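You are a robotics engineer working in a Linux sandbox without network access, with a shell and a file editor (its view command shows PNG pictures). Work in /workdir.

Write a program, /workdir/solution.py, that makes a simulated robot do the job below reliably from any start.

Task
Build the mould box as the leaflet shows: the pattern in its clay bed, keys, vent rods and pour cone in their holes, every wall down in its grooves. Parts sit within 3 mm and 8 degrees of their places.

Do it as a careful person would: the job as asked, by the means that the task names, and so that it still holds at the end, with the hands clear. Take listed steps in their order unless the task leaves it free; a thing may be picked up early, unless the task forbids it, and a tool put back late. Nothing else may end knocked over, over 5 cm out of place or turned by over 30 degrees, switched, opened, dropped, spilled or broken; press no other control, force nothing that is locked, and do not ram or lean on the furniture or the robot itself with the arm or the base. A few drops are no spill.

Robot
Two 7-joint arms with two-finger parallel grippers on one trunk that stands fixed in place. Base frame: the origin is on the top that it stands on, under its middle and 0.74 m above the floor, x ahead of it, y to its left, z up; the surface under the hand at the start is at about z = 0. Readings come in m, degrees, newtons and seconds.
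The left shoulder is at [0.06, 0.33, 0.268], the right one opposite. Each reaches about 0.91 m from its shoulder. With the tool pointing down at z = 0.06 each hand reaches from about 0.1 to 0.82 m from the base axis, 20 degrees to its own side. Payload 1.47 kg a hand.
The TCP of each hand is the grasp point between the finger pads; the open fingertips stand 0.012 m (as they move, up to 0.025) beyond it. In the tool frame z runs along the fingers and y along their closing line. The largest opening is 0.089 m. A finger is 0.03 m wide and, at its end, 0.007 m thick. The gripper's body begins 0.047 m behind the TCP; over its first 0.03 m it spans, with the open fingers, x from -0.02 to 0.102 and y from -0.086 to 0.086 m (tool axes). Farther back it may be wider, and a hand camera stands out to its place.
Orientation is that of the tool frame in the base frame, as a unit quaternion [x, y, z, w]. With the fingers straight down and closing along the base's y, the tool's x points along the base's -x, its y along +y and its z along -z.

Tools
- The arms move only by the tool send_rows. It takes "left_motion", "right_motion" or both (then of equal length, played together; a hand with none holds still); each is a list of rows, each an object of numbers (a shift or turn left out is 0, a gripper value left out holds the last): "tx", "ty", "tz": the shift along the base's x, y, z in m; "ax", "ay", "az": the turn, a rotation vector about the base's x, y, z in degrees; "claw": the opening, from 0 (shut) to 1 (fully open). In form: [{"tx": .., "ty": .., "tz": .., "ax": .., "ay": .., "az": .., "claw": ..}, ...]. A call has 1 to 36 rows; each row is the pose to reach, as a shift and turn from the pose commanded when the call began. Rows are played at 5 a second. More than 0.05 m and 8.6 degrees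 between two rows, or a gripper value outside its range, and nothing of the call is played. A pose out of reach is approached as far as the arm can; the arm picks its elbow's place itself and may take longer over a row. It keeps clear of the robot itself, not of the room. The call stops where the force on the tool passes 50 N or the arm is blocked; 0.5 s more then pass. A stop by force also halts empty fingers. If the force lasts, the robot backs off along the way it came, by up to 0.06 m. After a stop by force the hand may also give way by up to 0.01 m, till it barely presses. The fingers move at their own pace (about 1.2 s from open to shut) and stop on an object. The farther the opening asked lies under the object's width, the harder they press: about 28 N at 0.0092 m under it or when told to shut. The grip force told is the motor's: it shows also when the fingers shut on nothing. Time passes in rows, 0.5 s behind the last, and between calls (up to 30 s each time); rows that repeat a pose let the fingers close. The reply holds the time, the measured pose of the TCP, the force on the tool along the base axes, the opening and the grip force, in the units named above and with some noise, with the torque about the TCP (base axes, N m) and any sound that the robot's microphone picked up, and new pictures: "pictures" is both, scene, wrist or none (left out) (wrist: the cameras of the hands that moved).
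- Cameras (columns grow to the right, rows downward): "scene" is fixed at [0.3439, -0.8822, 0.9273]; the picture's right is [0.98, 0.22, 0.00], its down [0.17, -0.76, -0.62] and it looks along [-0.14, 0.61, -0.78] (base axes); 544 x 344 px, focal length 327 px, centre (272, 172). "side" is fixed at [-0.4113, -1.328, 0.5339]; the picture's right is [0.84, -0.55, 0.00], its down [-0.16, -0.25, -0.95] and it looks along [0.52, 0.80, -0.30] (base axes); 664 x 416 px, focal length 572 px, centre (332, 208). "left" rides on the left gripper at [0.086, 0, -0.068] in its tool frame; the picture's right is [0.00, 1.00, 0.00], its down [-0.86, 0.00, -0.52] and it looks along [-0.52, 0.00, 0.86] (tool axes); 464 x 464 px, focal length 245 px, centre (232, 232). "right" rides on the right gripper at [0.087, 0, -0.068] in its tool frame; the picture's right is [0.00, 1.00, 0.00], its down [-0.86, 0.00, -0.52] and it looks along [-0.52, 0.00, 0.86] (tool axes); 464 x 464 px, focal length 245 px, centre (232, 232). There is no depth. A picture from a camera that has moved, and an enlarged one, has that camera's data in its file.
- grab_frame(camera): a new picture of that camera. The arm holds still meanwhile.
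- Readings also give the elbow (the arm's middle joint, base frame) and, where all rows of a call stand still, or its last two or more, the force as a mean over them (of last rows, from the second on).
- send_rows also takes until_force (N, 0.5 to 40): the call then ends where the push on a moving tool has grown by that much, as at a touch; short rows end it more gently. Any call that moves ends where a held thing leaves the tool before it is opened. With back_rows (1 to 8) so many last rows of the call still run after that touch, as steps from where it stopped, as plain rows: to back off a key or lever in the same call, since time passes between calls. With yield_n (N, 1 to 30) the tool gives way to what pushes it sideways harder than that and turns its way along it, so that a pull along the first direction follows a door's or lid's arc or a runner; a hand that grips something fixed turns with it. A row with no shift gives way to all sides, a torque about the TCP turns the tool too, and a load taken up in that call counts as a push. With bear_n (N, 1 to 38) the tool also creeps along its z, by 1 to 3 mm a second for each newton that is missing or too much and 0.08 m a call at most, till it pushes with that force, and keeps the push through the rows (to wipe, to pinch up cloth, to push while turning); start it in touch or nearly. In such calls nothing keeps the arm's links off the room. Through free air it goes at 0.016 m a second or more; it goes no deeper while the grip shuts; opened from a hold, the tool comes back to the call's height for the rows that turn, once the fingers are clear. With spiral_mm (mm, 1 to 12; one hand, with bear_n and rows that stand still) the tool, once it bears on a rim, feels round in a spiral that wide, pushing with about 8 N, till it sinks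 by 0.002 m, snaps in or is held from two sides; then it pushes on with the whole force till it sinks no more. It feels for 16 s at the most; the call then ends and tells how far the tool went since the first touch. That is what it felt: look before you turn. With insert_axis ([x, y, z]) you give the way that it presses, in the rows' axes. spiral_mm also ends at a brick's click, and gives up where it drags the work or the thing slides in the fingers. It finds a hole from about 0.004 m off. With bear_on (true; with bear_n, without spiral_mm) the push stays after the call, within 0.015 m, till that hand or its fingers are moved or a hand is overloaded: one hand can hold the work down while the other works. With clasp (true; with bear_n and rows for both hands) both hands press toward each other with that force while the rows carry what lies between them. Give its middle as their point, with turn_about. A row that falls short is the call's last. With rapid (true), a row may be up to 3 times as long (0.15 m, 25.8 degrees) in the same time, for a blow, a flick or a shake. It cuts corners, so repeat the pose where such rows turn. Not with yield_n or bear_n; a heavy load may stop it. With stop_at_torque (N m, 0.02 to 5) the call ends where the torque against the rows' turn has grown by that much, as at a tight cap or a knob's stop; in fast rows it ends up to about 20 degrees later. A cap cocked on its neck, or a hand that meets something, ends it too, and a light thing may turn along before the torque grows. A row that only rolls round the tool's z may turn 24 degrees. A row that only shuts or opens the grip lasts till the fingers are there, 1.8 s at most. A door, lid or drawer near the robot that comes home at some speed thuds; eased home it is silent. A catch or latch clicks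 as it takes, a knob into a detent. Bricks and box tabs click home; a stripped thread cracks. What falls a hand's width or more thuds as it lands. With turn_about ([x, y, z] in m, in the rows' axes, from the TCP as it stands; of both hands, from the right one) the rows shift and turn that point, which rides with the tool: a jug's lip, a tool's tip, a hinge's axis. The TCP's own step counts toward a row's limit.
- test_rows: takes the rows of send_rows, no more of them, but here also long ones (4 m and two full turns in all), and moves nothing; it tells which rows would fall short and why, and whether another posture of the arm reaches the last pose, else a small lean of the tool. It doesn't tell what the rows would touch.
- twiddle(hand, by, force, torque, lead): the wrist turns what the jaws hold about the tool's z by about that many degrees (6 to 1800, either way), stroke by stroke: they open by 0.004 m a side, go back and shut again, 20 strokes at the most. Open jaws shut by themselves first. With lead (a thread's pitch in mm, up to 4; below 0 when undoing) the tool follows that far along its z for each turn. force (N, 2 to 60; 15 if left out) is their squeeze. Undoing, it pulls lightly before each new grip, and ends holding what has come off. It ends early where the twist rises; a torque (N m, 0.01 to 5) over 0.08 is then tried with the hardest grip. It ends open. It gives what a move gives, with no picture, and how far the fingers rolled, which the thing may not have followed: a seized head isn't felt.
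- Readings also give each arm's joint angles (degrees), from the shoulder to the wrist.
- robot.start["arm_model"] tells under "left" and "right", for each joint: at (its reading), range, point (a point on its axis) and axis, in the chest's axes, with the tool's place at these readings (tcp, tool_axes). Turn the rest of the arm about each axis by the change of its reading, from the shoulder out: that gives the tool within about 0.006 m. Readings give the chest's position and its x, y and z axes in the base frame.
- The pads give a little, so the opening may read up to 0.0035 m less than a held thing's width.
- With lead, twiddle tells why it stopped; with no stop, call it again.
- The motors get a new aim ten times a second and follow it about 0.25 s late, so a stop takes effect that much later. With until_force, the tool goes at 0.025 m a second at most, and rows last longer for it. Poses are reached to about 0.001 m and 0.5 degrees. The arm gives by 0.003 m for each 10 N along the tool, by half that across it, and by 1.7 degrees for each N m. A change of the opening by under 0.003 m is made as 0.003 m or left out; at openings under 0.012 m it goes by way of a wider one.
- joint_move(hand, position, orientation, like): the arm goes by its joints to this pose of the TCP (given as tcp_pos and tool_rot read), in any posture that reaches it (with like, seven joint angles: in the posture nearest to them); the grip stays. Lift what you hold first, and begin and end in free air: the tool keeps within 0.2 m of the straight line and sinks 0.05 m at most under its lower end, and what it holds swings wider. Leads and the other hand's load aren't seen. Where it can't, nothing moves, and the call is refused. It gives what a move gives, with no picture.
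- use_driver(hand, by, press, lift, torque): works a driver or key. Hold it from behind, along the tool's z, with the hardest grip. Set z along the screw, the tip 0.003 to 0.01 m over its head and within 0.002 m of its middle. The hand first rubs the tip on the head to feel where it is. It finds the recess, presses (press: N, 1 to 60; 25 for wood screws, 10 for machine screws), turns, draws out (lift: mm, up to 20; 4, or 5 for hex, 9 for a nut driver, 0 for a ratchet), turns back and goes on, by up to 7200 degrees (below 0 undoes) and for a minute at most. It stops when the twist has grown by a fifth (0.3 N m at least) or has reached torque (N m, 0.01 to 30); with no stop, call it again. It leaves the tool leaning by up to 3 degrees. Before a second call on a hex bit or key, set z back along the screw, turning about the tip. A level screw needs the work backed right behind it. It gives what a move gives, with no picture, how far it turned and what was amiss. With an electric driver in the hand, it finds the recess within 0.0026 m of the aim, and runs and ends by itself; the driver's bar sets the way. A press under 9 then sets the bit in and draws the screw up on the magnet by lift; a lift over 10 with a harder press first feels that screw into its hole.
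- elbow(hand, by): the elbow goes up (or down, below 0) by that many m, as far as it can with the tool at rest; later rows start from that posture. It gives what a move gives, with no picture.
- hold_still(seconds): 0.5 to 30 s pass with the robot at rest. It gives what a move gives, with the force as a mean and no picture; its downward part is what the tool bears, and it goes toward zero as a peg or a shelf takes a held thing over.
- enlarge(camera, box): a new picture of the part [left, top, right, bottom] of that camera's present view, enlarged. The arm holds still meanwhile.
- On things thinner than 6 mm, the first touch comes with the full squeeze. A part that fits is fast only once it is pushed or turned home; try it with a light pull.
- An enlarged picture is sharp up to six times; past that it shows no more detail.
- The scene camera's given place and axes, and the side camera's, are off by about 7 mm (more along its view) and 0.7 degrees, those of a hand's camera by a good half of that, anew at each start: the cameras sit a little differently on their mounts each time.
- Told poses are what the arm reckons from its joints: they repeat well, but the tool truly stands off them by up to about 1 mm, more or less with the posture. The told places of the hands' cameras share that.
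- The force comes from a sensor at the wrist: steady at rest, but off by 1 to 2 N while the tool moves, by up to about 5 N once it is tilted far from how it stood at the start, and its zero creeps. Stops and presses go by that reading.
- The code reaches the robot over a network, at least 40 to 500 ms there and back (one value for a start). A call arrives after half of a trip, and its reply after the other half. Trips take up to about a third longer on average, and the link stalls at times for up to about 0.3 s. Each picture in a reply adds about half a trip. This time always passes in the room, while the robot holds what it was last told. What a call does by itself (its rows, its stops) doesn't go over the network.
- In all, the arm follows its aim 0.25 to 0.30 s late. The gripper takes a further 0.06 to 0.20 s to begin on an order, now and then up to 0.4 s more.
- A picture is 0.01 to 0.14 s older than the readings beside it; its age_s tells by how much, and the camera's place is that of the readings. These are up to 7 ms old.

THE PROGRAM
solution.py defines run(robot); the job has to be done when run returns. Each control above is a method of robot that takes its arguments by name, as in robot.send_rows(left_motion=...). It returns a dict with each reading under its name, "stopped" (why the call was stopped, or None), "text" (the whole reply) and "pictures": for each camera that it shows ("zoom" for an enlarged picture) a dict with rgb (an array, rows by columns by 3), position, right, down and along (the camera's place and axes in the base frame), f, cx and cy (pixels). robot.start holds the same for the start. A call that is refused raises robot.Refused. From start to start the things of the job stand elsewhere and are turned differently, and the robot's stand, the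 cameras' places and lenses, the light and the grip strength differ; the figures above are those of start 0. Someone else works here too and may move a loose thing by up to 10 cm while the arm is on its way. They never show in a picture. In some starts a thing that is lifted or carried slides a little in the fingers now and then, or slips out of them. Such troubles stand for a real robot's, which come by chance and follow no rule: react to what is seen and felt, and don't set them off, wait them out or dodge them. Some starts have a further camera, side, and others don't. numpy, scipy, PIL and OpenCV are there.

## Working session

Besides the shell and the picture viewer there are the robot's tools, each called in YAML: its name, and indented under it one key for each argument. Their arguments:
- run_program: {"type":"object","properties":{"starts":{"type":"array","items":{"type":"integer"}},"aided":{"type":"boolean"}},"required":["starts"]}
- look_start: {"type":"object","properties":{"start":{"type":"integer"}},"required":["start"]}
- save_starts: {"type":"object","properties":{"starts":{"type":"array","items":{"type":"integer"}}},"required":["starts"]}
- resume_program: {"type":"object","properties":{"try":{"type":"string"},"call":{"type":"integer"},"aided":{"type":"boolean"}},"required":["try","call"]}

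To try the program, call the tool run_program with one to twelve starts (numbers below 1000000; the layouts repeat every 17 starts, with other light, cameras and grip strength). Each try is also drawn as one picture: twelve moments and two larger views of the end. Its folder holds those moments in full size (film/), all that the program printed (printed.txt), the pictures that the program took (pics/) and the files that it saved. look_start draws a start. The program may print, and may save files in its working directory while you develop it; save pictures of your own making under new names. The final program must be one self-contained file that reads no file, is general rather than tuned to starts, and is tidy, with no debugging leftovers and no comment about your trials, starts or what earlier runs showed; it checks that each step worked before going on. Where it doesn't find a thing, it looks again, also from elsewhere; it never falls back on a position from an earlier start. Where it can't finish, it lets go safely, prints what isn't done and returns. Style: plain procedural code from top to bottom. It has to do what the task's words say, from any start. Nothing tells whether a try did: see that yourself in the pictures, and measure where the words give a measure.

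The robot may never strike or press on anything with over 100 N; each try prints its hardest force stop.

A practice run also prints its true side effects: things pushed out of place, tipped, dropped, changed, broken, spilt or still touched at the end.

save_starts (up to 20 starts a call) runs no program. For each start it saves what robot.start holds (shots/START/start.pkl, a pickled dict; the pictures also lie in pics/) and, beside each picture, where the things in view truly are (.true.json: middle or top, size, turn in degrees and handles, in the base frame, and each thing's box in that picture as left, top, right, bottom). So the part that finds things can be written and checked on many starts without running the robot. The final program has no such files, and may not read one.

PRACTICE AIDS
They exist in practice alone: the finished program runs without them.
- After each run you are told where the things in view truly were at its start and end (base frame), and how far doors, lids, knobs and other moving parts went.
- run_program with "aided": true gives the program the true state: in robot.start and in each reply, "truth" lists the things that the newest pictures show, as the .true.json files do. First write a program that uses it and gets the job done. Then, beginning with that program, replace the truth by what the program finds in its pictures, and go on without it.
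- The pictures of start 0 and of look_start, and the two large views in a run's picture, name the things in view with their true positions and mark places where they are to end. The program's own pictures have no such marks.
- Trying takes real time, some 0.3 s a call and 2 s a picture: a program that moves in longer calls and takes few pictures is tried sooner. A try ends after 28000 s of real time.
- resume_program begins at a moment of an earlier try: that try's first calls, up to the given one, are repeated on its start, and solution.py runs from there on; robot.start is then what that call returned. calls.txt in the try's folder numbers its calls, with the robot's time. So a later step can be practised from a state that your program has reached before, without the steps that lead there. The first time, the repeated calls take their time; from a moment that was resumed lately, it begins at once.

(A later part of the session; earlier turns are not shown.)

```bash
cd /workdir && cat src/g_plan.py
```

```text
# ---------------------------------------------------------------- choosing grips

# Ways to hold a part: the tool's tilts from the part's z (degrees); the height of a point on the part's axis, how far
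# it lies from the fingertips and from the pads' middle line toward the part's top (mm); a cost.
# The costly ones are for parts that have fallen over.
GRIPS = {
    "pattern": [((90,), 49, 7, 0, 0), ((90,), 49, 2.5, 0, 3), ((45,), 45, 0, 6, 4)],
    "key": [((0,), 19, 5.5, 0, 0), ((20, 35), 19, 4, -9, 0), ((35,), 17, 0, 8, 4), ((45,), 17, 0, 6.7, 4),
            ((55,), 17, 0, 4.5, 4), ((90,), 17, 6, 0, 4), ((125, 135), 16.5, 0, 0, 4), ((180,), 16, 4, 0, 4)],
    "rod": [((0, 20, 35), 49, 20, 0, 0), ((0, 20, 35), 49, 11, 0, 1), ((35, 45, 55), 46, 0, 13.3, 4),
            ((90,), 30, 2, 0, 4)],
    "cone": [((0, 20, 35), 53, 20, 0, 0), ((0, 20, 35), 53, 8, 0, 1), ((25, 35, 45), 40, 0, 0, 4),
             ((80,), 48, 9, 0, 4), ((125, 135), 52, 0, 9, 4), ((180,), 45, 10, 0, 4)],
    "post": [((0, 20, 35), 77, 20, 0, 0), ((0, 20, 35), 77, 11, 0, 1), ((35, 45, 55), 62, 0, 0, 4),
             ((90,), 44, 9, 0, 4), ((90,), 44, -8, 0, 6)],
    "short wall": [((0, 20, 35), 61, 12, 0, 0)],
    "long wall": [((0, 20, 35), 61, 12, 0, 0)],
}
# Middle, radius and height of the foot and the pole of the mast between the arms.
MAST = [((0, 0), 0.046, 0.1), ((-0.03, 0), 0.03, 0.3)]
HOVER = 0.035
# A part that is laid on its side is treated as if it went in so deep: it may drop the last millimetres.
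LAID_FROM = 0.012
# Where the hands meet to pass on a wall, and how far off the wall's middle the second one takes it.
MEETING = np.array([0.36, 0.0, 0.22])
TAKEN_AT = 0.028


def surface_points(pieces):
    points = []
    for piece in pieces:
        axes = [np.linspace(low, high, int((high - low) / CELL) + 2) for low, high in zip(piece.min(0), piece.max(0))]
        lattice = np.stack(np.meshgrid(*axes), -1).reshape(-1, 3)
        planes = ConvexHull(piece).equations
        height = (lattice @ planes[:, :3].T + planes[:, 3]).max(1)
        points += [piece, lattice[(height < 1e-6) & (height > -0.7 * CELL)]]
    return np.vstack(points)


@functools.lru_cache(None)
def surface_of(kind):
    return surface_points(BOARD_SHAPE if kind == "board" else PARTS[kind]["shape"])


def fixture_points(heights):
    """Points on the fixtures of a height map, and on the robot's own bases and mast."""
    for centre, radius, height in [(SHOULDER[hand][:2], 0.064, 0.012) for hand in HANDS] + MAST:
        heights = np.maximum(heights, height * (np.linalg.norm(GRID - centre, axis=2) < radius))
    tops = (heights > 0) & (heights < ROOM_HEIGHT)
    points = [np.c_[GRID[tops], heights[tops]]]
    for level in np.arange(0.006, ROOM_HEIGHT, 0.012):
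        rim = (heights > level) & ~ndimage.binary_erosion(heights > level, border_value=1)
        points.append(np.c_[GRID[rim], np.full(rim.sum(), level)][::1 if level < 0.03 else 3])
    return np.vstack(points)


def seat_of(job, place):
    return job["board"] @ place["pose"]


def known_parts(job, but=None):
    """Kind and pose of each part that lies about or is built in, except the thing or place but."""
    return ([(thing["kind"], thing["pose"]) for thing in job["things"] if thing is not but]
            + [(place["kind"], seat_of(job, place)) for place in job["places"] if place["filled"] and place is not but])


def obstacles_for(job, thing):
    """Points on all that stands about besides this thing: those of the board, and the rest.

    What looks like a wooden holder right where the thing lies on the table is the thing itself.
    """
    rest, fixtures = [apply(pose, surface_of(kind)) for kind, pose in known_parts(job, thing)], job["fixtures"]
    if thing and lowest_point(thing["kind"], thing["pose"]) < 0.003:
        apart = KDTree(apply(thing["pose"], surface_of(thing["kind"]))[:, :2]).query(fixtures[:, :2])[0]
        fixtures = fixtures[(apart > 0.008) | (fixtures[:, 2] > 0.02)]
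    return apply(job["board"], surface_of("board")), np.vstack(rest + [fixtures])


def crowding(obstacles, pose, openings):
    """The cost of a hand's nearness to things; infinite where it would touch them or the table."""
    boxes = [piece for opening in openings for piece in hand_boxes(opening)]
    lowest = apply(pose, np.array(boxes))[..., 2].min(1)
    if lowest.min() < -0.002 or lowest[len(finger_boxes(0)):len(hand_boxes(0))].min() < 0.004:
        return np.inf
    board, rest = (clearance(points, pose, boxes) for points in obstacles)
    if min(board, rest) < 0.0005:
        return np.inf
    return 4 * (1 - rest / 0.012) ** 3 + (1 - board / 0.012) ** 3


def strain(job, hand, pose):
    """The cost of a pose for an arm; infinite where it can hardly be reached."""
    wrist = pose[:3, 3] - WRIST_BACK * pose[:3, 2]
    if wrist[2] < 0.145 or abs(pose[2, 1]) > 0.5:
        return np.inf
    _, bearing, _, turn, tilt = around_base(hand, pose)
    offset = (wrist - SHOULDER[hand]) @ pose[:3, :3]
    span = np.hypot(offset[2], np.hypot(*offset[:2]) - WRIST_ASIDE)
    apart = np.hypot(*(wrist - SHOULDER[other(hand)])[:2])
    if not 0.107 < span < 0.665 or apart < 0.17 or abs(turn) > 150 or abs(bearing) > 125:
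        return np.inf
    limits = [1.5 * ramp(span, 0.17, 0.11), ramp(span, 0.53, 0.665), ramp(apart, 0.25, 0.17), ramp(abs(turn), 95, 150),
              ramp(-SIDE[hand] * bearing, 45, 70)]
    shunned = sum((gap_between(pose, old)[1] < 20) + 0.4 * (pose[:3, 2] @ old[:3, 2] > 0.97)
                  for arm, old in job["shunned"] if arm == hand and np.hypot(*(pose - old)[:2, 3]) < 0.04)
    return 3 * np.square(limits).sum() + abs(turn) / 300 + abs(tilt) / 15 + 10 * abs(pose[2, 1]) + 4 * shunned


def is_upright(pose):
    return pose[2, 2] > 0.999


def is_plumb(pose):
    return abs(pose[2, 2]) > 0.999


def turned(pose, turns):
    return [pose @ pose_of(turn=(0, 0, turn)) for turn in turns]


def alike_poses(kind, pose):
    """The poses that such a part can't be told apart in."""
    if kind in ROUND and is_plumb(pose):
        return turned(pose, range(0, 360, 15))
    if kind in ROUND:
        pose = pose_along(kind, apply(pose, [0, 0, PARTS[kind]["bulk"]]), pose[:3, 2])
    poses = turned(pose, (0,) if kind == "post" else (0, 180))
    if kind not in HEADED and not is_upright(pose):
        axis = unit(np.array([1, kind == "post", 0], float))
        poses += [alike @ pose_of((0, 0, PARTS[kind]["length"]), 180 * axis) for alike in poses]
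    return poses


def grips_for(kind):
    """Ways in which the hand may hold a part: the tool's pose in the part's frame, the width held and a cost."""
    width, grips = PARTS[kind]["width"], []
    sides = (0, 90, 180, 270) if kind == "post" else (0,)
    alongs = (0, 26, -26) if kind in WALLS else (0,)
    for tilts, height, depth, offset, cost in GRIPS[kind]:
        for tilt, side, along in itertools.product(np.union1d(tilts, np.negative(tilts)), sides, alongs):
            pads = pose_of((-np.sign(tilt) * offset * MM, 0, depth * MM - fingertip(width)))
            grips.append(dict(pose=tool_pose((along * MM, 0, height * MM), side, tilt) @ pads, width=width,
                              cost=cost + abs(along) / 50))
    return grips


def long_axis(kind, pose):
    return pose[:3, 0 if kind in WALLS else 2]


def rough_grips(kind, pose, tilts=(0, 25, -25), offsets=(0, 11, 18, 25, 35, 45)):
    """Ways to get hold of a part from above just as it lies, at any turn and off the middle of the pads."""
    def contacts(local):
        between = local[np.abs(local[:, 0]) < 0.015]
        return np.array([between[side * between[:, 1] >= (side * between[:, 1]).max() - 0.0005].mean(0)
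                         for side in (-1, 1)]) if len(between) > 8 else np.full((2, 3), np.nan)

    points, grips = apply(pose, surface_of(kind)), []
    offsets = np.union1d(offsets, np.negative(offsets))
    for turn, tilt, offset, depth in itertools.product(range(0, 360, 15), tilts, offsets, (0.006, 0.003)):
        tool = tool_pose(apply(pose, [0, 0, PARTS[kind]["bulk"]]), heading(long_axis(kind, pose)) + turn, tilt)
        tool = tool @ pose_of((offset * MM, 0, 0))
        widest = contacts(apply(inverse(tool), points))
        width = widest[1, 1] - widest[0, 1]
        if not 0.5 * PARTS[kind]["width"] < width < 0.077:
            continue
        tool = tool @ pose_of((0, widest[:, 1].mean(), widest[:, 2].max() + depth - fingertip(width)))
        tool = shifted(tool, UP * max(0.0, 0.0005 - apply(tool, np.vstack(finger_boxes(width)))[:, 2].min()))
        local = apply(inverse(tool), points)
        across = np.diff(contacts(local[(local[:, 2] < fingertip(width) - 0.002) & (np.abs(local[:, 0]) < 0.01)]), axis=0)[0]
        if across[1] > width - 0.001 and clearance(points, tool, hand_boxes(width + 0.006)) > 0.001:
            cost = abs(offset) / 15 + 12 * np.hypot(*across[::2]) / width + 100 * width - 400 * depth
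            grips.append(dict(pose=inverse(pose) @ tool, width=width, cost=cost))
    return grips


def open_seats(job, thing):
    """The open places as targets for a part. A post has to stand before its grooves can be seen."""
    kind = thing["kind"]
    return [dict(place=place, pose=pose, depth=place["depth"], cost=0.0) for place in job["places"]
            if place["kind"] == kind and not place["filled"] and (kind != "post" or is_upright(thing["pose"]))
            for pose in alike_poses(kind, seat_of(job, place))]


def standing_at(kind, spot):
    """The poses in which a part may be stood on a spot of the table."""
    return [] if kind == "pattern" else turned(pose_of((*spot, 0)), range(0, 360, 30))


def lying_at(kind, spot):
    """The poses in which a part may be laid on a spot of the table: along or across the way to an arm's base."""
    centre = (*spot, PARTS[kind]["width"] / 2)
    axes = [pose_of(turn=(0, 0, heading(spot - SHOULDER[hand][:2]) + side))[:3, 0]
            for hand, side in itertools.product(HANDS, range(0, 360, 90))]
    return [pose for axis in axes for pose in turned(pose_along(kind, centre, axis), (0, 180))]


def as_it_lies(kind, pose, point, headings):
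    """The poses of a part that keeps its slope, with its middle over a point and its lowest end at that height."""
    level = shifted(pose, -np.r_[middle(kind, pose)[:2], lowest_point(kind, pose)])
    return [pose_of(point, (0, 0, toward - heading(long_axis(kind, pose)))) @ level for toward in headings]


def on_table(poses, cost, depth=0.0, **more):
    return [dict(place=None, pose=pose, depth=depth, cost=cost, **more) for pose in poses]


def free_spots(job, thing, roughly=False):
    """Targets on the table where a part can be set down, to be gripped anew or by the other hand."""
    def clear(poses, gap):
        return [pose for pose in poses if nearest.query(apply(pose, surface_of(kind)[::5])[:, :2])[0].min() > gap]

    kind, nearest = thing["kind"], KDTree(np.vstack(obstacles_for(job, thing))[:, :2])
    spots = np.array(list(itertools.product(np.arange(0.14, 0.47, 0.04), np.arange(-0.48, 0.5, 0.04))))
    room = nearest.query(spots)[0]
    costs = [3 * ramp(free, 0.11, 0.04) + 3 * np.linalg.norm(spot - job["board"][:2, 3])
             + sum(min(strain(job, hand, tool_pose((*spot, 0.05), heading(spot - SHOULDER[hand][:2]))), 3) for hand in HANDS)
             for spot, free in zip(spots, room)]
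    targets = []
    for index in [index for index in np.argsort(costs) if room[index] > 0.04][:20]:
        if roughly:
            poses = as_it_lies(kind, thing["pose"], (*spots[index], 0), range(0, 360, 30))
            targets += on_table(clear(poses, 0.03), costs[index])
            continue
        targets += on_table(clear(standing_at(kind, spots[index]), 0.02), costs[index])
        if kind == "pattern" or not is_upright(thing["pose"]) and kind not in WALLS:
            targets += on_table(clear(lying_at(kind, spots[index]), 0.03), costs[index] + 12, LAID_FROM)
    return targets


def leads_on(job, thing, target):
    """Whether a part that is set down at a target can be taken on from there: to its place, its foot or its side."""
    if target["place"] or target.get("anyway"):
        return True
    kind, moved = thing["kind"], dict(thing, pose=target["pose"])
    alike = tuple(moved["pose"][:3, 2 if kind in ROUND else 0:].round(3).ravel())
    if alike not in job["foreseen"]:
        later = dict(job, things=[moved if another is thing else another for another in job["things"]])
        onward, spot = open_seats(later, moved), middle(kind, moved["pose"])[:2]
        if not is_upright(moved["pose"]):
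            poses, depth = (lying_at(kind, spot), LAID_FROM) if is_plumb(moved["pose"]) else (standing_at(kind, spot), 0.0)
            onward += on_table(poses, 0.0, depth, anyway=True)
        job["foreseen"][alike] = choose_plan(later, moved, grips_for(kind), onward) is not None
    return job["foreseen"][alike]


def lowest_tip(tool, width):
    return apply(tool, np.vstack(finger_boxes(width)))[:, 2].min()


def release_gap(target, tool, width):
    """How far above a target a part has to be let go so that the fingertips stay over the clay or the table."""
    return max(0.0, (CLAY_TOP + 0.001 if target["place"] else -0.001) - lowest_tip(tool, width))


def hover_over(kind, pick):
    """The pose over a pick from which the hand looks at the part and comes down."""
    top = np.vstack(placed_shape(kind, pick["pose"]))[:, 2].max()
    return shifted(pick["tool"], UP * (top + HOVER - lowest_tip(pick["tool"], pick["width"])))


def weigh_pick(kind, pick, obstacles):
    """Adds the cost of the room that the fingers have at a pick, and chooses how far they open."""
    cost, pick["opening"] = min((crowding(obstacles, pick["tool"], [opening]) + extra, opening) for opening, extra in
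                                zip(np.minimum(pick["width"] + np.array([0.012, 0.006]), FULL_OPENING), (0, 1.5)))
    pick.update(cost=pick["cost"] + cost, over=hover_over(kind, pick))


def weigh_put(put, obstacles):
    """Adds the cost of the room that the fingers have at a target."""
    gap, opening = release_gap(put, put["tool"], put["width"]), put["width"] + 0.006
    cost = np.inf if gap > 0.45 * put["depth"] else crowding(obstacles, shifted(put["tool"], UP * gap), [put["width"], opening])
    put.update(cost=put["cost"] + cost + 100 * gap, opening=opening, over=shifted(put["tool"], UP * (put["depth"] + HOVER)))


def can_reach(job, hand, end):
    """Asks the robot whether the hand can come down on a pick or put, unless it has just been asked the like."""
    for arm, tool, answer in job["asked"]:
        if arm == hand and is_near(tool, end["tool"], *((0.003, 2) if answer else (0.03, 17))):
            return answer
    park(job, other(hand))
    way = route_to(job, hand, end["over"]) + straight(end["over"], shifted(end["tool"], -0.01 * UP), 0.02)
    job["asked"].append((hand, end["tool"], in_reach(job, hand, way, end["opening"])))
    return job["asked"][-1][2]


def cheapest_first(ends):
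    return sorted((end for end in ends if end["cost"] < np.inf), key=lambda end: end["cost"])


def ends_for(job, hand, grip, ends):
    """Picks or puts: these ends of a way, each with the tool's pose for that grip and the arm's strain there."""
    return cheapest_first(dict(end, tool=end["pose"] @ grip["pose"], width=grip["width"],
                               cost=end["cost"] + strain(job, hand, end["pose"] @ grip["pose"])) for end in ends)


def choose_plan(job, thing, grips, targets):
    """The cheapest way to take a part to one of these targets, or None. Only the cheapest way is looked into further."""
    kind, obstacles, enough = thing["kind"], obstacles_for(job, thing), len(job["asked"]) + 80
    sources = [dict(pose=pose, cost=0.0) for pose in alike_poses(kind, thing["pose"])]
    ways = [dict(hand=hand, grip=grip, cost=grip["cost"] + 0.4 * (hand != job["working"]),
                 picks=ends_for(job, hand, grip, sources), puts=None) for hand in HANDS for grip in grips]
    while len(job["asked"]) < enough:
        ways = [way for way in ways if way["picks"] and way["puts"] != []]
        if not ways:
            break
        way = min(ways, key=lambda way: way["cost"] + sum(ends[0]["cost"] for ends in (way["picks"], way["puts"]) if ends))
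        hand, pick, put = way["hand"], way["picks"][0], way["puts"] and way["puts"][0]
        if "over" not in pick:
            weigh_pick(kind, pick, obstacles)
        elif put is None:
            way["puts"] = ends_for(job, hand, way["grip"], targets)
        elif "over" not in put:
            weigh_put(put, obstacles)
        elif not can_reach(job, hand, pick):
            pick["cost"] = np.inf
        elif not (leads_on(job, thing, put) and can_reach(job, hand, put)):
            put["cost"] = np.inf
        else:
            return dict(hand=hand, thing=thing, pick=pick, put=put, cost=way["cost"] + pick["cost"] + put["cost"])
        way.update(picks=cheapest_first(way["picks"]), puts=way["puts"] and cheapest_first(way["puts"]))
    return None


def choose_put(job, targets):
    """The cheapest of these targets that the part in the hand can be taken to, or None."""
    load, job["asked"] = job["load"], []
    hand, obstacles = load["hand"], obstacles_for(job, None)
    puts = ends_for(job, hand, dict(pose=inverse(load["held"]), width=load["width"]), targets)[:60]
    for put in puts:
        weigh_put(put, obstacles)
    return next((put for put in cheapest_first(puts) if can_reach(job, hand, put)), None)


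def plan_for(job, thing):
    """A way to take a part to its place; else to a free spot, or to the other hand, to be gripped anew; or None.

    A wall that lies flat is taken by its edges, and the other hand takes it from there by its faces.
    """
    kind, job["asked"], job["foreseen"] = thing["kind"], [], {}
    pose = thing["pose"] = alike_poses(kind, thing["pose"])[0]
    plan = choose_plan(job, thing, grips_for(kind), open_seats(job, thing))
    if plan is None:
        plan = choose_plan(job, thing, grips_for(kind), free_spots(job, thing))
    if plan is None and kind in WALLS and abs(pose[2, 1]) > 0.995:
        meetings = on_table(as_it_lies(kind, pose, MEETING, (0, 180)), 0.0, anyway=True, meeting=True)
        plan = choose_plan(job, thing, rough_grips(kind, pose, (0,), (11, 25)), meetings)
    if plan is None:
        grips, spots = rough_grips(kind, pose), free_spots(job, thing, roughly=True)
        elsewhere = [dict(spot, anyway=True) for spot in spots if gap_between(spot["pose"], pose)[0] > 0.08]
        plan = choose_plan(job, thing, grips, spots) or choose_plan(job, thing, grips, elsewhere)
    return plan
```

```bash
cd /workdir && sed -n 1,330p src/h_job.py
```

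```text
# ---------------------------------------------------------------- looking the table over

STATIONS = [(102, 0.34), (68, 0.37), (30, 0.37), (-10, 0.37), (-42, 0.37), (-68, 0.37), (-35, 0.55), (5, 0.53)]
PATIENCE = 8


def begin(robot):
    """All that the program knows about the robot and the work."""
    job = dict(robot=robot, now={}, mount={hand: np.eye(4) for hand in HANDS}, cast={hand: np.zeros(2) for hand in HANDS},
               calibrated=set(), surveys=0, board=None, things=[], fixtures=np.zeros((0, 3)), working=None, load=None,
               shunned=[], asked=[], foreseen={}, setbacks=collections.Counter())
    note(job, robot.start)
    job["aim"] = {hand: measured(job, hand) for hand in HANDS}
    job["bracket"] = {hand: inverse(told_pose(robot.grab_frame(camera=hand)["pictures"][hand])) @ job["aim"][hand]
                      for hand in HANDS}
    job["places"] = [dict(kind=kind, pose=pose_of(np.array(foot) * MM, turn), depth=depth * MM, filled=False)
                     for kind, foot, turn, depth in PLACES]
    return job


def open_count(job, kind):
    return sum(place["kind"] == kind and not place["filled"] for place in job["places"])


def pieces_of(parts):
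    return [piece for kind, pose in parts for piece in placed_shape(kind, pose)]


def go_to_look(job, hand, poses):
    """Takes the open hand to the first of these poses that is free and in reach; returns whether there was one."""
    park(job, other(hand))
    for pose in poses:
        if (clearance(job["fixtures"], pose, hand_boxes(FULL_OPENING)) > 0.01
                and in_reach(job, hand, route_to(job, hand, pose), FULL_OPENING)):
            travel(job, hand, pose, FULL_OPENING)
            return True
    return False


def look_from_stations(job, hand):
    """Shots of the whole table from high up; each survey takes them from other places."""
    turn, outward = (-90, -50, -120)[job["surveys"] % 3], (0, 0.04, -0.05)[job["surveys"] % 3]
    return [look(job, hand) for bearing, radius in STATIONS
            if go_to_look(job, hand, [station(hand, bearing, radius + outward, turn=turn), station(hand, bearing)])]


def look_around(job, hand, point, size=None, back=0.05):
    """Close shots of a point, each with the wrist turned differently; with a size, enlarged ones as well.

    The hand stands back from the point by so much, which makes the camera look at it more from the side.
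    """
    offset, side, shots = point - SHOULDER[hand], SIDE[hand], []
    radius, bearing = np.clip(np.hypot(*offset[:2]), 0.25, 0.58), max(side * heading(offset), -58)
    for turn in (-110, 0, 110):
        poses = [station(hand, bearing, radius, height, turn, 0) for height in (0.2, 0.28)]
        if go_to_look(job, hand, [shifted(pose, by * pose[:3, 0]) for pose in poses for by in (back, -0.04)]):
            shots.append(look(job, hand))
            if size:
                shots.append(look_closer(job, shots[-1], point + size * np.vstack([np.eye(3), -np.eye(3)])))
    return shots


def nearer_hand(point):
    return min(HANDS, key=lambda hand: abs(np.hypot(*(point - SHOULDER[hand])[:2]) - 0.35))


def board_features(job, shot, hidden=()):
    """What shows where the board is: its clay, its plate and its posts, as far as other parts leave them free."""
    parts = known_parts(job)
    usable = shot["free"] & ~covered(shot, pieces_of(parts + list(hidden)), 1.0)
    clay = [apply(job["board"], piece) for piece in BOARD_SHAPE[1:]]
    features = [(shot, usable, clay_edges, "green"),
                (shot, usable & ~covered(shot, clay, 1.0), outline_of(BOARD_SHAPE[:1]), "dark")]
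    usable = shot["free"] & ~covered(shot, pieces_of([part for part in parts if part[0] in WALLS] + list(hidden)), 1.0)
    for place in job["places"]:
        if place["kind"] == "post" and place["filled"]:
            upper = apply(place["pose"], box((-12.9, 12.9), (-12.9, 12.9), (14, 88)))
            features.append((shot, usable, outline_of([upper]), "orange"))
    return features


def locate_board(job, shots):
    """Finds the board from the green of its clay, or again where it was."""
    guesses, fits = board_guesses(shots), []
    if job["board"] is not None:
        guesses = [job["board"]] + [guess for guess in guesses if guess[:3, 0] @ job["board"][:3, 0] > 0]
    for guess in guesses:
        features = [feature for shot in best_views(shots, guess[:3, 3], 3, 0.08)
                    for feature in board_features(dict(job, board=guess), shot)]
        fits.append(fit_pose(features, guess, guess, level_spread(0.01, 5), 0.008))
    pose, score = max(fits, key=lambda fit: fit[1] + 0.1 * (fit is fits[0]) * (job["board"] is not None), default=(None, 0))
    DEV('locate', scores=np.array([fit[1] for fit in fits]).round(2))  #dev
    if score < 0.35:
        raise Trouble("the board is not to be seen")
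    job["board"] = pose


def check_board(job, shots, hidden=(), near=None):
    """Corrects the board's pose from close shots; with near, only from what lies around that point."""
    def around(outline):
        def part(shot, pose):
            points, normals = outline(shot, pose)
            keep = np.linalg.norm((apply(pose, points) - near)[:, :2], axis=1) < 0.125
            return points[keep], normals[keep]

        return outline if near is None else part

    features = [(shot, usable, around(outline), colour) for view in shots
                for shot, usable, outline, colour in board_features(job, view, hidden)]
    pose, score = fit_pose(features, job["board"], job["board"], level_spread(0.001, 0.4), 0.003)
    DEV('board', shots=shots, before=job["board"], pose=pose, score=score, hidden=hidden, near=near)  #dev
    if score < 0.4:
        raise Trouble("the board is not where it was")
    job["board"] = pose


def with_grooves(shots, pose, trust=0.0):
    """A standing post's pose, turned so that its grooves lie where the shots show notches in its top.

    The pose as given is kept unless the notches are clearer by more than trust.
    """
    def tone(shot, side, points):
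        return np.log(sample(shot["rgb"], project(shot, apply(side, [(x * MM, y * MM, 0.088) for x, y in points]))) + 8)

    def notch(shot, side):
        face = np.median(tone(shot, side, [(0, 0), (3, 0), (9, 8), (9, -8), (3, 5), (3, -5)]), axis=0)
        return np.linalg.norm(tone(shot, side, itertools.product((8, 9.5, 11), (-1.8, 0, 1.8))) - face, axis=1).mean()

    sides, shots = turned(pose, (0, 90, 180, 270)), best_views(shots, apply(pose, [0, 0, 0.088]), 3, 0.013) or shots
    notches = [np.median([notch(shot, side) for shot in shots]) for side in sides]
    DEV('notches', values=np.round(notches, 2).astype(float))  #dev
    return sides[(np.minimum(notches, np.roll(notches, -1)) + (trust, 0, 0, 0)).argmax()]


def seen_in(job, shots, place):
    """The pose of the part that the shots show in a place; None if there is none. What is unclear is as believed."""
    kind, seat, believed = place["kind"], seat_of(job, place), place["filled"]
    others = pieces_of(part for part in known_parts(job, place) if kind not in WALLS or part[0] != "post")
    shots = [dict(shot, free=shot["free"] & ~covered(shot, others, 1.0)) for shot in shots]
    outline = higher_than(CLAY_TOP + (-0.001 if kind == "pattern" else 0.004), part_outline(kind))
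    if sum(sample(shot["free"], project(shot, apply(seat, outline(shot, seat)[0]))).mean() for shot in shots) < 0.3:
        DEV('unseen', kind=kind)  #dev
        return seat if believed else None
    coloured = overlap(shots, kind, shifted(seat, UP * 0.5 * place["depth"] * (kind == "post")))
    if not believed and coloured < 0.08:
        return None
    features = [(shot, shot["free"], outline, PARTS[kind]["colour"]) for shot in shots]
    lifts = np.arange(0, place["depth"] + 0.002, 0.004)
    pose, score = fit_height(features, seat, pose_of(middle(kind, seat)), lifts, margin=0.3 if believed else 0.1)
    DEV('inspect', shots=shots if len(shots) == 1 else [], kind=kind, before=seat, pose=pose, score=score, coloured=coloured)  #dev
    if score < (0.5 if believed else 0.6):
        return seat if believed and (score > 0.35 or coloured > 0.3) else None
    return with_grooves(shots, pose, 0.3 * believed) if kind == "post" and open_count(job, "short wall") == 2 else pose


def sits_right(job, place, pose, slack=0.003):
    seat = seat_of(job, place)
    return pose is not None and pose[2, 3] - seat[2, 3] < slack and is_near(pose, seat, 2 * slack, 6)


def inspect(job, shots, places):
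    """Sees whether these places hold their parts. A part that stands proud of its place counts as a loose one."""
    for place in places:
        pose = seen_in(job, shots, place)
        place["filled"] = sits_right(job, place, pose, 0.005 if place["filled"] else 0.003)
        if pose is not None and not place["filled"]:
            plumb = min(turned(seat_of(job, place), (0, 90, 180, 270)), key=lambda side: gap_between(side, pose)[1])
            job["things"].append(dict(kind=place["kind"], pose=shifted(plumb, pose[:3, 3] - plumb[:3, 3]), studied=True))
            DEV('proud', kind=place["kind"])  #dev


def take_stock(job, shots, allowed):
    """Adds the parts that are not accounted for to the loose things, as far as the shots show them in allowed space."""
    searches = [(kind, find_coloured) for kind in PARTS if kind not in WALLS]
    searches += [(kind, find) for find in (find_standing, find_fallen) for kind in WALLS[::-1]]
    before = len(job["things"])
    for kind, find in searches:
        missing = open_count(job, kind) - sum(thing["kind"] == kind for thing in job["things"])
        if missing <= 0:
            continue
        known = pieces_of(part for part in known_parts(job) if PARTS[part[0]]["colour"] == PARTS[kind]["colour"])
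        fresh = [dict(shot, counts=~covered(shot, known, 0.01 * shot["f"])) for shot in shots]
        for pose in find(fresh, kind, missing, allowed):
            seated = [place for place in job["places"] if place["kind"] == kind and not place["filled"]
                      and sits_right(job, place, with_grooves(shots, pose) if kind == "post"
                                     else nearest_alike(kind, pose, seat_of(job, place)))]
            if seated:
                seated[0]["filled"] = True
            else:
                job["things"].append(dict(kind=kind, pose=pose, studied=False))
    return job["things"][before:]


def survey(job):
    """Looks the whole table over: the board, what is built in, what lies about, and what is in the way."""
    for hand in sorted(HANDS, key=lambda hand: -SIDE[hand] * measured(job, hand)[1, 3]):
        park(job, hand)
    job["things"] = []
    job["surveys"] += 1
    far = {hand: look_from_stations(job, hand) for hand in HANDS}
    if not all(far.values()):
        raise Trouble("a hand can't look at the table")
    for hand in set(HANDS) - job["calibrated"]:
        job["cast"][hand][:] = table_cast(far[hand])
    locate_board(job, far["left"] + far["right"])
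    close = []
    for hand in HANDS[::-1]:
        own = look_around(job, hand, job["board"][:3, 3], back=0.05 if hand in job["calibrated"] else -0.04)
        if hand not in job["calibrated"]:
            score = calibrate(job, hand, far[hand], own) if len(own) > 1 else 0.0
            DEV('calibrated', hand=hand, score=score, views=len(own), mount=np.r_[job["mount"][hand][:3, 3] / MM, turn_of(job["mount"][hand])].round(1))  #dev
            if score < 0.6:
                raise Trouble("the board does not look as expected")
            job["calibrated"].add(hand)
        close += own
    shots = far["left"] + far["right"] + close
    DEV('stations', shots=shots, board=job["board"])  #dev
    check_board(job, close)
    inspect(job, close, job["places"])
    job["heights"] = find_fixtures(shots, job["board"])
    job["fixtures"] = fixture_points(job["heights"])
    take_stock(job, shots, job["heights"] < 0.03)
    DEV('survey')  #dev


def study(job, thing):
    """Looks at a part from close by and from several sides, and notes what is truly there."""
    point, length = middle(thing["kind"], thing["pose"]), np.ptp(surface_of(thing["kind"]), axis=0).max()
    job["things"] = [another for another in job["things"] if another is not thing]
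    shots = look_around(job, nearer_hand(point), point, length / 2 + 0.03)
    near = np.linalg.norm(GRID - point[:2], axis=2) < length / 2 + 0.12
    found = take_stock(job, shots, near & (job["heights"] < 0.03)) if shots else []
    DEV('study', shots=shots, kind=thing["kind"], before=thing["pose"], found=found)  #dev
    if not found:
        raise Trouble(f"the {thing['kind']} is not where it was")
    for new in found:
        new["studied"] = np.linalg.norm(middle(new["kind"], new["pose"]) - point) < 0.03


# ---------------------------------------------------------------- picking a part up

def check_thing(job, hand, thing):
    """Looks at a part from where the hand is and corrects its pose; returns whether it is as expected."""
    kind, shot = thing["kind"], look(job, hand)
    turning = 0 if kind in ROUND and is_plumb(thing["pose"]) else 10
    along = long_axis(kind, thing["pose"]) * (1, 1, 0)
    slides = (0, -0.005, 0.005, -0.01, 0.01) if np.linalg.norm(along) > 0.5 else (0,)
    pose, score = max((fit_part([shot], kind, shifted(thing["pose"], along * slide), level_spread(0.006, turning), 0.006)
                       for slide in slides), key=lambda fit: fit[1] - 2 * gap_between(fit[0], thing["pose"])[0])
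    DEV('check', shots=[shot], kind=kind, before=thing["pose"], pose=pose, score=score)  #dev
    if score < (0.4 if thing["studied"] else 0.62):
        return False
    thing["pose"] = with_grooves([shot], pose) if kind == "post" and is_upright(pose) else pose
    return True


def nearest_alike(kind, pose, like):
    """Of the poses that a part can't be told apart in, the one nearest to like."""
    if kind in ROUND and is_plumb(pose):
        return shifted(like, pose[:3, 3] - like[:3, 3])
    return min(alike_poses(kind, pose), key=lambda alike: gap_between(alike, like)[1])


def is_as_supplied(thing):
    """Whether a part stands as it was laid out, rather than as it has fallen."""
    kind, pose = thing["kind"], thing["pose"]
    height, slope = PARTS[kind]["rests"][0]
    return (abs(apply(pose, [0, 0, PARTS[kind]["bulk"]])[2] - height * MM) < 0.001
            and abs(pose[2, 2] - np.cos(np.radians(slope))) < 0.001)


def next_plan(job, kind):
    """A plan for a part of this kind; those nearest to the board go first."""
    for thing in [thing for thing in job["things"] if thing["kind"] == kind]:
        if not is_as_supplied(thing) and not thing["studied"]:
            study(job, thing)
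    things = [thing for thing in job["things"] if thing["kind"] == kind]
    for thing in sorted(things, key=lambda thing: np.linalg.norm((middle(kind, thing["pose"]) - job["board"][:3, 3])[:2])):
        plan = plan_for(job, thing)
        if plan:
            return plan
    raise Trouble(f"there is no way to grip the {kind}" if things else f"the {kind} is not to be seen")


def approach(job, kind):
    """Brings a hand over a part of this kind, sees it there, and returns the plan for it."""
    for _ in range(10):
        plan = next_plan(job, kind)
        hand, thing, pick = plan["hand"], plan["thing"], plan["pick"]
        DEV('plan', kind=kind, plan=plan)  #dev
        travel(job, hand, hover_over(kind, pick), pick["opening"])
        if check_thing(job, hand, thing):
            pose = nearest_alike(kind, thing["pose"], pick["pose"])
            if is_near(pose, pick["pose"], 0.003, 5):
                pick.update(pose=pose, tool=pose @ inverse(pick["pose"]) @ pick["tool"])
                if in_reach(job, hand, straight(job["aim"][hand], shifted(pick["tool"], -0.004 * UP), 0.02)):
                    return plan
                job["shunned"].append((hand, pick["tool"]))
        elif thing["studied"]:
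            raise Trouble(f"the {kind} is not where it was")
        else:
            study(job, thing)
    raise Trouble(f"the {kind} does not keep still")


def is_holding(job):
    load = job["load"]
    return load is not None and opening_of(job, load["hand"]) > min(load["width"], PARTS[load["kind"]]["width"]) - 0.0035


def take_hold(job, hand, kind, pick):
    """Brings the fingers round a part by feel and shuts them. For a thin one they go down to what it lies on."""
    thin = pick["width"] < 0.01 and lowest_tip(pick["tool"], pick["width"]) < lowest_point(kind, pick["pose"]) + 0.003
    met = feel(job, hand, shifted(pick["tool"], -0.005 * UP), 3, 0.001) if thin else feel(job, hand, pick["tool"], 5)
    DEV('reached', thin=thin, met=met, height=height_over(job, hand, pick["tool"]))  #dev
    if met and height_over(job, hand, pick["tool"]) > 0.004:
        job["shunned"].append((hand, pick["tool"]))
        raise Trouble(f"the fingers met something beside the {kind}")
    set_opening(job, hand, 0.0)
    off, width = inverse(measured(job, hand)) @ pick["tool"], opening_of(job, hand)
    DEV('gripped', hand=hand, change=off)  #dev
    if not min(pick["width"], PARTS[kind]["width"]) - 0.0035 < width < pick["width"] + 0.003:
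        set_opening(job, hand, pick["opening"])
        job["shunned"].append((hand, pick["tool"]))
        raise Trouble(f"the fingers missed the {kind}")
    held = pose_of(off[:3, 3] * (1, 0, 1), turn_of(off) * (0, 1, 0)) @ inverse(pick["tool"]) @ pick["pose"]
    job["load"] = dict(hand=hand, kind=kind, held=held, width=width, origin=[])
```

```bash
cd /workdir && sed -n 331,600p src/h_job.py; cat src/x_dev.py cfg0.py
```

```text
def pick_up(job, plan):
    hand, kind, pick = plan["hand"], plan["thing"]["kind"], plan["pick"]
    move(job, hand, shifted(hover_over(kind, pick), UP * (0.008 - HOVER)))
    take_hold(job, hand, kind, pick)
    job["load"]["origin"] = [dict(place=None, pose=pick["pose"], depth=0.025, cost=-10.0)]
    job["things"] = [thing for thing in job["things"] if thing is not plan["thing"]]
    rise(job, hand, *((0.08, 0.02) if kind in WALLS else (0.03, 0.01)))


# ---------------------------------------------------------------- putting a part in its place

# Shifts along and across a wall (mm) and turns (degrees) that are tried when it meets the top of a post.
NUDGES = [(0, 0, 0), (0, 1.2, 0), (0, -1.2, 0), (0, 0, 0.8), (0, 0, -0.8), (1.5, 0, 0), (-1.5, 0, 0), (0, 2.4, 0), (0, -2.4, 0)]
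SWINGING = ("pattern",) + WALLS


def load_as_thing(job):
    return dict(kind=job["load"]["kind"], pose=measured(job, job["load"]["hand"]) @ job["load"]["held"])


def fit_load(shot, kind, pose, pivot):
    """The pose of a held part that may have slid down or swung about the pivot between the pads; and how well it fits."""
    faces = [UP] * (kind in WALLS) + [shot["tool"][:3, 0]] * (kind not in ROUND)
    features = [(shot, shot["free"] | True, outline, PARTS[kind]["colour"])
                for outline in [outline_of(PARTS[kind]["shape"])] + [face_of(kind, direction) for direction in faces]]
    swings = range(-16, 17, 4) if kind in SWINGING or not is_plumb(pose) else (0,)
    return fit_height(features, pose, pivot, -np.arange(0, 0.03, 0.004), swings)


def check_load(job):
    """Looks at the part in the hand, which may have slid or swung, and corrects its pose there; returns the shot."""
    load = job["load"]
    if not is_holding(job):
        raise Trouble(f"the {load['kind']} slipped out of the fingers")
    kind, shot = load["kind"], look(job, load["hand"])
    tool, pose = shot["tool"], shot["tool"] @ load["held"]
    close = look_closer(job, shot, np.vstack(pieces_of([(kind, pose), (kind, shifted(pose, -0.02 * UP))])))
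    pivot = pose_of(apply(tool, [0, 0, 0.015]), (0, 0, heading(tool[:3, 1]) + 90))
    found, score = fit_load(close, kind, pose, pivot)
    DEV('held', shots=[close], kind=kind, before=pose, pose=found, score=score, pivot=pivot)  #dev
    if score > 0.4:
        load["held"] = inverse(tool) @ found
    return shot


def carry_over(job, target):
    """Carries the held part over a target and looks at both; returns the tool's pose that puts it there."""
    load = job["load"]
    hand, kind = load["hand"], load["kind"]
    travel(job, hand, shifted(target["pose"] @ inverse(load["held"]), UP * (target["depth"] + HOVER)))
    shot = check_load(job)
    if target["place"]:
        seat = inverse(job["board"]) @ target["pose"]
        check_board(job, [shot], [(kind, shot["tool"] @ load["held"])], middle(kind, target["pose"]))
        target["pose"] = job["board"] @ seat
    home = target["pose"] @ inverse(load["held"])
    move(job, hand, shifted(home, UP * (target["depth"] + 0.01)))
    return home


def let_go(job, play=0.006):
    hand, job["load"] = job["load"]["hand"], None
    set_opening(job, hand, opening_of(job, hand) + play)
    rise(job, hand, 0.06, 0.02)


def put_down(job, target):
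    """Sets the held part on the table, or back where it came from."""
    hand, kind, home = job["load"]["hand"], job["load"]["kind"], carry_over(job, target)
    feel(job, hand, shifted(home, -0.015 * UP), 4, 0.002)
    DEV('down', kind=kind, short=height_over(job, hand, home))  #dev
    let_go(job, 0.01)
    job["things"].append(dict(kind=kind, pose=target["pose"], studied=False))


def enter_bed(job, hand, target, home):
    """Dips the pattern's base into the bed, clear of the bed's end, and then brings it up against that end."""
    along = target["pose"][:3, 2]
    for clear in (0.0025, 0.005, 0.0):
        move(job, hand, shifted(home, UP * (target["depth"] + 0.004) + along * clear))
        if not feel(job, hand, shifted(home, UP * 0.0135 + along * clear), 2, 0.001):
            met = feel(job, hand, shifted(home, UP * 0.0135 - along * 0.005), 2, 0.0005)
            DEV('bed', clear=clear, met=met, along=float((measured(job, hand) - home)[:3, 3] @ along))  #dev
            return shifted(home, (measured(job, hand) - home)[:3, 3] * (1, 1, 0)) if met else None
    return None


def level_wall(job, hand, target, home):
    """Presses a wall's foot on the tops of its posts, beside the grooves; returns how high the hand then stands.

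    This sets a wall level that has swung in the fingers by less than the camera can tell.
    """
    beside = shifted(home, 0.0075 * unit((job["board"] - target["pose"])[:3, 3] * (1, 1, 0)) + UP * target["depth"])
    move(job, hand, shifted(beside, 0.01 * UP))
    met = feel(job, hand, shifted(beside, -0.014 * UP), 18, 0.001)
    height = height_over(job, hand, beside) if met else 0.0
    DEV('level', met=met, height=height, force=np.array(job["now"][hand + "_ft_force"]))  #dev
    move(job, hand, shifted(beside, UP * (height + 0.004)))
    return height


def enter_grooves(job, hand, target, home):
    """Dips a wall's ends into their grooves with a light touch, a little aside each time that one meets a post."""
    home = shifted(home, UP * level_wall(job, hand, target, home))
    for along, across, turn in NUDGES:
        tool = target["pose"] @ pose_of((along * MM, across * MM, 0), (0, 0, turn)) @ inverse(target["pose"]) @ home
        move(job, hand, shifted(tool, UP * (target["depth"] + 0.004)))
        if not feel(job, hand, shifted(tool, UP * (target["depth"] - 0.006)), 2, 0.001):
            return tool
        DEV('nudge', short=height_over(job, hand, home))  #dev
    return None


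def lower_in(job, target):
    """Lowers the held part into its place by feel; returns how far it stays short of where it can be let go."""
    hand, kind, home = job["load"]["hand"], job["load"]["kind"], carry_over(job, target)
    if kind in SWINGING:
        home = (enter_grooves if kind in WALLS else enter_bed)(job, hand, target, home)
    if home is None:
        return np.inf
    gap = release_gap(target, home, job["load"]["width"])
    met = feel(job, hand, shifted(home, UP * (gap or -0.006)), *((2.5, 0.001) if kind == "pattern" else (8,)))
    DEV('put', hand=hand, kind=kind, home=home, gap=gap)  #dev
    if kind == "pattern" and met and height_over(job, hand, home) > 0.003:
        return np.inf
    if kind not in SWINGING and height_over(job, hand, home) > gap + 0.002:
        send(job, hand, [job["aim"][hand]] * 10, bear_n=12, spiral_mm=3, insert_axis=[0, 0, -1])
        DEV('spiral', hand=hand, kind=kind, home=home, gap=gap)  #dev
    return height_over(job, hand, home) - gap


def put_in(job, target):
    """Puts the held part in its place, lets go and sees that it sits right."""
    hand, kind, place = job["load"]["hand"], job["load"]["kind"], target["place"]
    for _ in range(3):
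        short = lower_in(job, target)
        if short < min(place["depth"] - 0.008, 0.012):
            break
        DEV('again')  #dev
    else:
        job["shunned"].append((hand, target["tool"]))
        raise Trouble(f"the {kind} does not go in")
    let_go(job)
    place["filled"] = short < 0.002
    if not (place["filled"] and sits_right(job, place, seen_in(job, [look(job, hand)], place))):
        job["setbacks"][kind] += 0.5
        inspect(job, look_around(job, hand, middle(kind, target["pose"])), [place])
        DEV('doubt', filled=place["filled"])  #dev
        if sum(thing["kind"] == kind for thing in job["things"]) < open_count(job, kind):
            raise Trouble(f"the {kind} is not in its place")
    if place["filled"]:
        job["setbacks"][kind] = 0


def hand_over(job, meeting):
    """Passes a wall that is held by its edges to the other hand, and returns the target to take it to.

    Each hand leans by 45 degrees toward its own side, so that they stand at right angles to each other.
    """
    giver, kind = job["load"]["hand"], job["load"]["kind"]
    taker = other(giver)
    aside = {hand: tool_pose(MEETING + (0, 0.2 * SIDE[hand], 0.04), 0) for hand in HANDS}
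    travel(job, giver, meeting["tool"])
    check_load(job)
    move(job, giver, pose_of(MEETING, (-45 * SIDE[giver], 0, 0)) @ shifted(meeting["tool"], -MEETING))
    wall = max(alike_poses(kind, load_as_thing(job)["pose"]), key=lambda pose: pose[0, 0] + pose[2, 2])
    along = -np.sign((inverse(wall) @ measured(job, giver))[0, 3]) * TAKEN_AT
    pick = dict(pose=wall, width=0.006, opening=0.026, tool=wall @ tool_pose((along, 0, 0.049 + fingertip(0.006)), 0))
    go_over(job, taker, aside[taker], pick["opening"])
    move(job, taker, pick["tool"] @ pose_of((0, 0, -0.06)))
    move(job, taker, pick["tool"] @ pose_of((0, 0, -0.03)))
    take_hold(job, taker, kind, pick)
    set_opening(job, giver, FULL_OPENING)
    move(job, giver, job["aim"][giver] @ pose_of((0, 0, -0.06)), step=0.02)
    move(job, giver, shifted(meeting["tool"], (aside[giver] - meeting["tool"])[:3, 3]))
    move(job, taker, aside[taker])
    park(job, giver)
    thing = load_as_thing(job)
    target = choose_put(job, open_seats(job, thing)) or choose_put(job, free_spots(job, thing))
    DEV('handed', found=target is not None)  #dev
    if target is None:
        raise Trouble(f"there is nowhere to take the {kind}")
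    return target


# ---------------------------------------------------------------- the job

def transfer(job, kind):
    """Takes one part of this kind to its place, or to where it can be gripped better."""
    plan = approach(job, kind)
    pick_up(job, plan)
    target = hand_over(job, plan["put"]) if plan["put"].get("meeting") else plan["put"]
    if target["place"]:
        put_in(job, target)
    else:
        job["setbacks"][kind] += 0.5
        put_down(job, target)
        job["shunned"].append((job["working"], target["tool"]))


def clear_hands(job):
    """After a step has failed: puts what is still held back or on a free spot, else down below; lifts the hands."""
    troubles = (Trouble, job["robot"].Refused)
    if is_holding(job):
        with contextlib.suppress(*troubles):
            thing = load_as_thing(job)
            target = choose_put(job, job["load"]["origin"] + free_spots(job, thing) + free_spots(job, thing, roughly=True))
            if target:
                put_down(job, target)
    if is_holding(job):
        hand = job["load"]["hand"]
        with contextlib.suppress(*troubles):
            feel(job, hand, shifted(job["aim"][hand], -job["aim"][hand][2, 3] * UP), 5)
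        with contextlib.suppress(*troubles):
            let_go(job)
    job["load"] = None
    for hand in HANDS:
        with contextlib.suppress(*troubles):
            rise(job, hand, max(0.0, 0.2 - measured(job, hand)[2, 3]), 0.025)


def next_kind(job):
    """The first kind in the leaflet's order that is still wanted, or None. Walls need all the posts.

    A kind that keeps failing waits for the others, which may be in its way.
    """
    wanted = [kind for kind in PARTS if open_count(job, kind) and job["setbacks"][kind] < PATIENCE
              and not (kind in WALLS and open_count(job, "post"))]
    return min(wanted, key=lambda kind: (kind in WALLS, job["setbacks"][kind] >= PATIENCE / 2), default=None)


def check_work(job):
    """Looks the box over from several sides; returns whether nothing more can be done."""
    centre = job["board"][:3, 3]
    shots = look_around(job, job["working"], centre)
    check_board(job, shots)
    inspect(job, shots, job["places"])
    DEV('final', shots=shots)  #dev
    if next_kind(job):
        raise Trouble(f"a {next_kind(job)} does not sit right")


def run(robot):
    job = begin(robot)
    DEV('begin', job=job)  #dev
    step = "survey"
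    while step and job["setbacks"][step] < PATIENCE and job["setbacks"]["all"] < 3 * PATIENCE:
        try:
            if step == "survey":
                survey(job)
            elif step == "check":
                check_work(job)
            else:
                transfer(job, step)
            step = None if step == "check" else next_kind(job) or "check"
        except (Trouble, robot.Refused) as trouble:
            print(f"{step}: {trouble}; looking again")
            DEV('trouble', text=f"{step}: {trouble}")  #dev
            job["setbacks"].update((step, "all"))
            clear_hands(job)
            step = "survey"
    for hand in HANDS:
        with contextlib.suppress(Trouble, robot.Refused):
            park(job, hand)
    left = [f"{open_count(job, kind)} x {kind}" for kind in PARTS if open_count(job, kind)]
    print("Not in place: " + ", ".join(left) if left else "The mould box is built.")


import pickle, time, traceback
_LOG = []
_J = {'n': 0, 't': 0, 'events': []}
_ABORT, _CALLS = 2, 800
class _Abort(BaseException): pass
_OUT = open('dev.txt', 'w')
_NAME = {'small bottle pattern': 'pattern', 'mould key': 'key', 'vent rod': 'rod', 'pour cone': 'cone', 'corner post': 'post', 'short box wall': 'short wall', 'long box wall': 'long wall'}
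def _p(*a): _OUT.write(' '.join(str(x) for x in a) + '\n'); _OUT.flush()
def _pack(s):
    if 'packed' not in s:
        d = {k: v for k, v in s.items() if k not in ('maps', 'rgb', 'free', 'counts')}
        d['jpg'] = cv2.imencode('.jpg', s['rgb'].astype(np.uint8), [cv2.IMWRITE_JPEG_QUALITY, 96, cv2.IMWRITE_JPEG_SAMPLING_FACTOR, cv2.IMWRITE_JPEG_SAMPLING_FACTOR_444])[1]
        d['freep'] = np.packbits(s['free']); s['packed'] = d
    return dict(s['packed'], pose=s['pose'])
def _d(a, b, frame=None):
    R = np.eye(3) if frame is None else frame[:3, :3]
    o = b[:3, 3] if frame is None else frame[:3, 3]
    m = a @ inverse(b)
    return f"{((apply(m, o) - o) @ R / MM).round(1).tolist()} {(turn_of(m) @ R).round(1).tolist()}"
def _true(kind, pose):
    ts = [t for t in _J.get('truth') or [] if _NAME.get(t['name']) == kind]
    if not ts: return ''
    c = middle(kind, pose); t = min(ts, key=lambda t: np.linalg.norm(t['centre'] - c))
    return f"true-est {((t['centre'] - c) / MM).round(1).tolist()} tilt {t['tilt']}"
class _Spy:
    def __init__(s, robot): s.r = robot; s.Refused = robot.Refused; s.start = robot.start; _J['truth'] = robot.start.get('truth')
    def __getattr__(s, name):
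        def call(**kw):
            _J['n'] += 1
            r = getattr(s.r, name)(**kw)
            if r.get('truth') and r.get('pictures'): _J['truth'] = r['truth']
            if 't' in r: _J['t'] = r['t']
            if name == 'send_rows':
                _J['text'] = r['text']
                snd = [l for l in r['text'].split('\n') if any(w in l for w in ('sound', 'thud', 'heard', 'click'))]
                if snd or (r.get('stopped') and 'as was asked' not in r['stopped']):
                    h = 'left' if 'left_motion' in kw else 'right'
                    _p('   !!', _J['n'], r['stopped'], snd, r[h + '_tcp_pos'])
            return r
        return call
def DEV(tag, **kw):
    if tag == 'begin': _J['job'] = kw['job']; return
    job = _J['job']; head = f"[{_J['n']} t{_J['t']:.0f}] {tag}"
    k = kw.get('kind')
    def thing(t): return f"{t['kind']} {middle(t['kind'], t['pose']).round(3).tolist()} axis {t['pose'][:3, 2].round(2).tolist()} {_true(t['kind'], t['pose'])}"
    if tag == 'survey':
        _p(head, len(job['things']), 'filled', sum(p['filled'] for p in job['places']), 'cpu', round(time.process_time()))
        for t in job['things']:
            if not is_as_supplied(t): _p('   odd', thing(t))
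        kw = dict(fixtures=job['fixtures'].astype(np.float16))
    elif tag == 'study': _p(head, k, [thing(t) for t in kw['found']]); _J['events'].append('study ' + k)
    elif tag == 'plan':
        p = kw['plan']; _p(head, k, p['hand'], 'cost %.1f' % p['cost'], around_base(p['hand'], p['pick']['tool']).round(2).tolist(), '->', around_base(p['hand'], p['put']['tool']).round(2).tolist(), '' if p['put']['place'] else 'RELAY', 'w %.0f+%.0f' % (p['pick']['width'] / MM, (p['pick']['opening'] - p['pick']['width']) / MM), 'cpu', round(time.process_time()))
        kw = dict(kind=k, hand=p['hand'], pick=dict(p['pick']), put=dict(p['put'], place=None))
    elif tag == 'check': _p(head, _d(kw['pose'], kw['before']), 'q %.2f' % kw['score'], _true(k, kw['pose']))
    elif tag == 'gripped': _p(head, opening_of(job, kw['hand']), job['now'][kw['hand'] + '_gripper_force'], _d(kw['change'], np.eye(4)))
    elif tag == 'board': _p(head, _d(kw['pose'], kw['before']), 'q %.2f' % kw['score'])
    elif tag == 'held': _p(head, _d(kw['pose'], kw['before'], kw['pivot']), 'q %.2f' % kw['score'], _true(k, kw['pose']))
    elif tag in ('put', 'spiral'):
        _p(head, k, 'short %.1f' % ((measured(job, kw['hand'])[2, 3] - kw['home'][2, 3] - kw['gap']) / MM), _d(measured(job, kw['hand']), kw['home']), job['now'][kw['hand'] + '_ft_force'], _J['text'].split('\n')[0][:230] if tag == 'spiral' else '')
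        if tag == 'spiral': _J['events'].append('spiral ' + k)
    elif tag == 'inspect':
        if kw['shots'] or abs(kw['pose'][2, 3] - kw['before'][2, 3]) > .002 or kw['score'] < .7: _p(head, k, _d(kw['pose'], kw['before']), 'q %.2f' % kw['score'], _true(k, kw['pose']))
    else: _p(head, {a: (np.round(b, 4).tolist() if isinstance(b, (float, np.ndarray)) and np.size(b) < 9 else b) for a, b in kw.items() if isinstance(b, (str, int, float, bool)) or (isinstance(b, np.ndarray) and b.size < 9)})
    if tag in ('down', 'again', 'doubt', 'proud', 'trouble', 'nudge', 'handed'): _J['events'].append(tag)
    if _J['events'].count('trouble') > _ABORT or _J['n'] > _CALLS: raise _Abort()
    if 'shots' in kw: kw['shots'] = [_pack(s) for s in kw['shots']]
    _LOG.append(dict(kw, tag=tag, n=_J['n'], truth=_J['truth'], now=dict(job['now']), state=dict(board=job['board'], things=[dict(t) for t in job['things']], places=[dict(p) for p in job['places']])))
_run0 = run
def run(robot):
    try: _run0(_Spy(robot))
    except _Abort: print('ABORTED (dev)')
    except Exception: _p(traceback.format_exc()); raise
    finally:
        print('calls', _J['n'], 't', round(_J['t']), 'cpu', round(time.process_time()), dict(collections.Counter(_J['events'])))
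        pickle.dump(_LOG, open('log.pkl', 'wb'))
_ABORT, _CALLS = 6, 1600
```

```bash
cd /workdir && ls runs | tail -12; ls runs/026_start102; cat runs/026_start102/printed.txt | head -50; cat lg.sh
```

```text
024_start98
025_start13
026_start102
026_start105
026_start106
026_start108
026_start109
026_start111
026_start113
026_start115
026_start116
026_start118
calls.txt
dev.txt
film
film.png
log.pkl
pics
printed.txt
solution.py
post: the right arm was stopped in row 3 (right hand): the held thing left the tool; the commanded pose is now the measured one; looking again
The mould box is built.
calls 723 t 1160 cpu 80 {'study key': 1, 'trouble': 1, 'spiral post': 1, 'nudge': 9, 'again': 1}
#!/bin/bash
# usage: lg.sh run from to
grep -v -E "notches|locate|stations|\] board|calibrated|\] wall|\] test|final|\] bed|\] level" runs/$1/dev.txt | awk -v a=$2 -v b=$3 '{if(match($0,/^\[[0-9]+/)) n=substr($0,2,RLENGTH-1)+0; if(n>=a&&n<=b) print}' | grep -v -E "inspect.* q 0\.0" | sed -E "s/ cpu [0-9]+//; s/'(text|kind|short)': //g; s/; the commanded pose is now the measured one//; s/\.0([],])/\1/g; s/, /,/g" | cut -c1-${4:-170}
```

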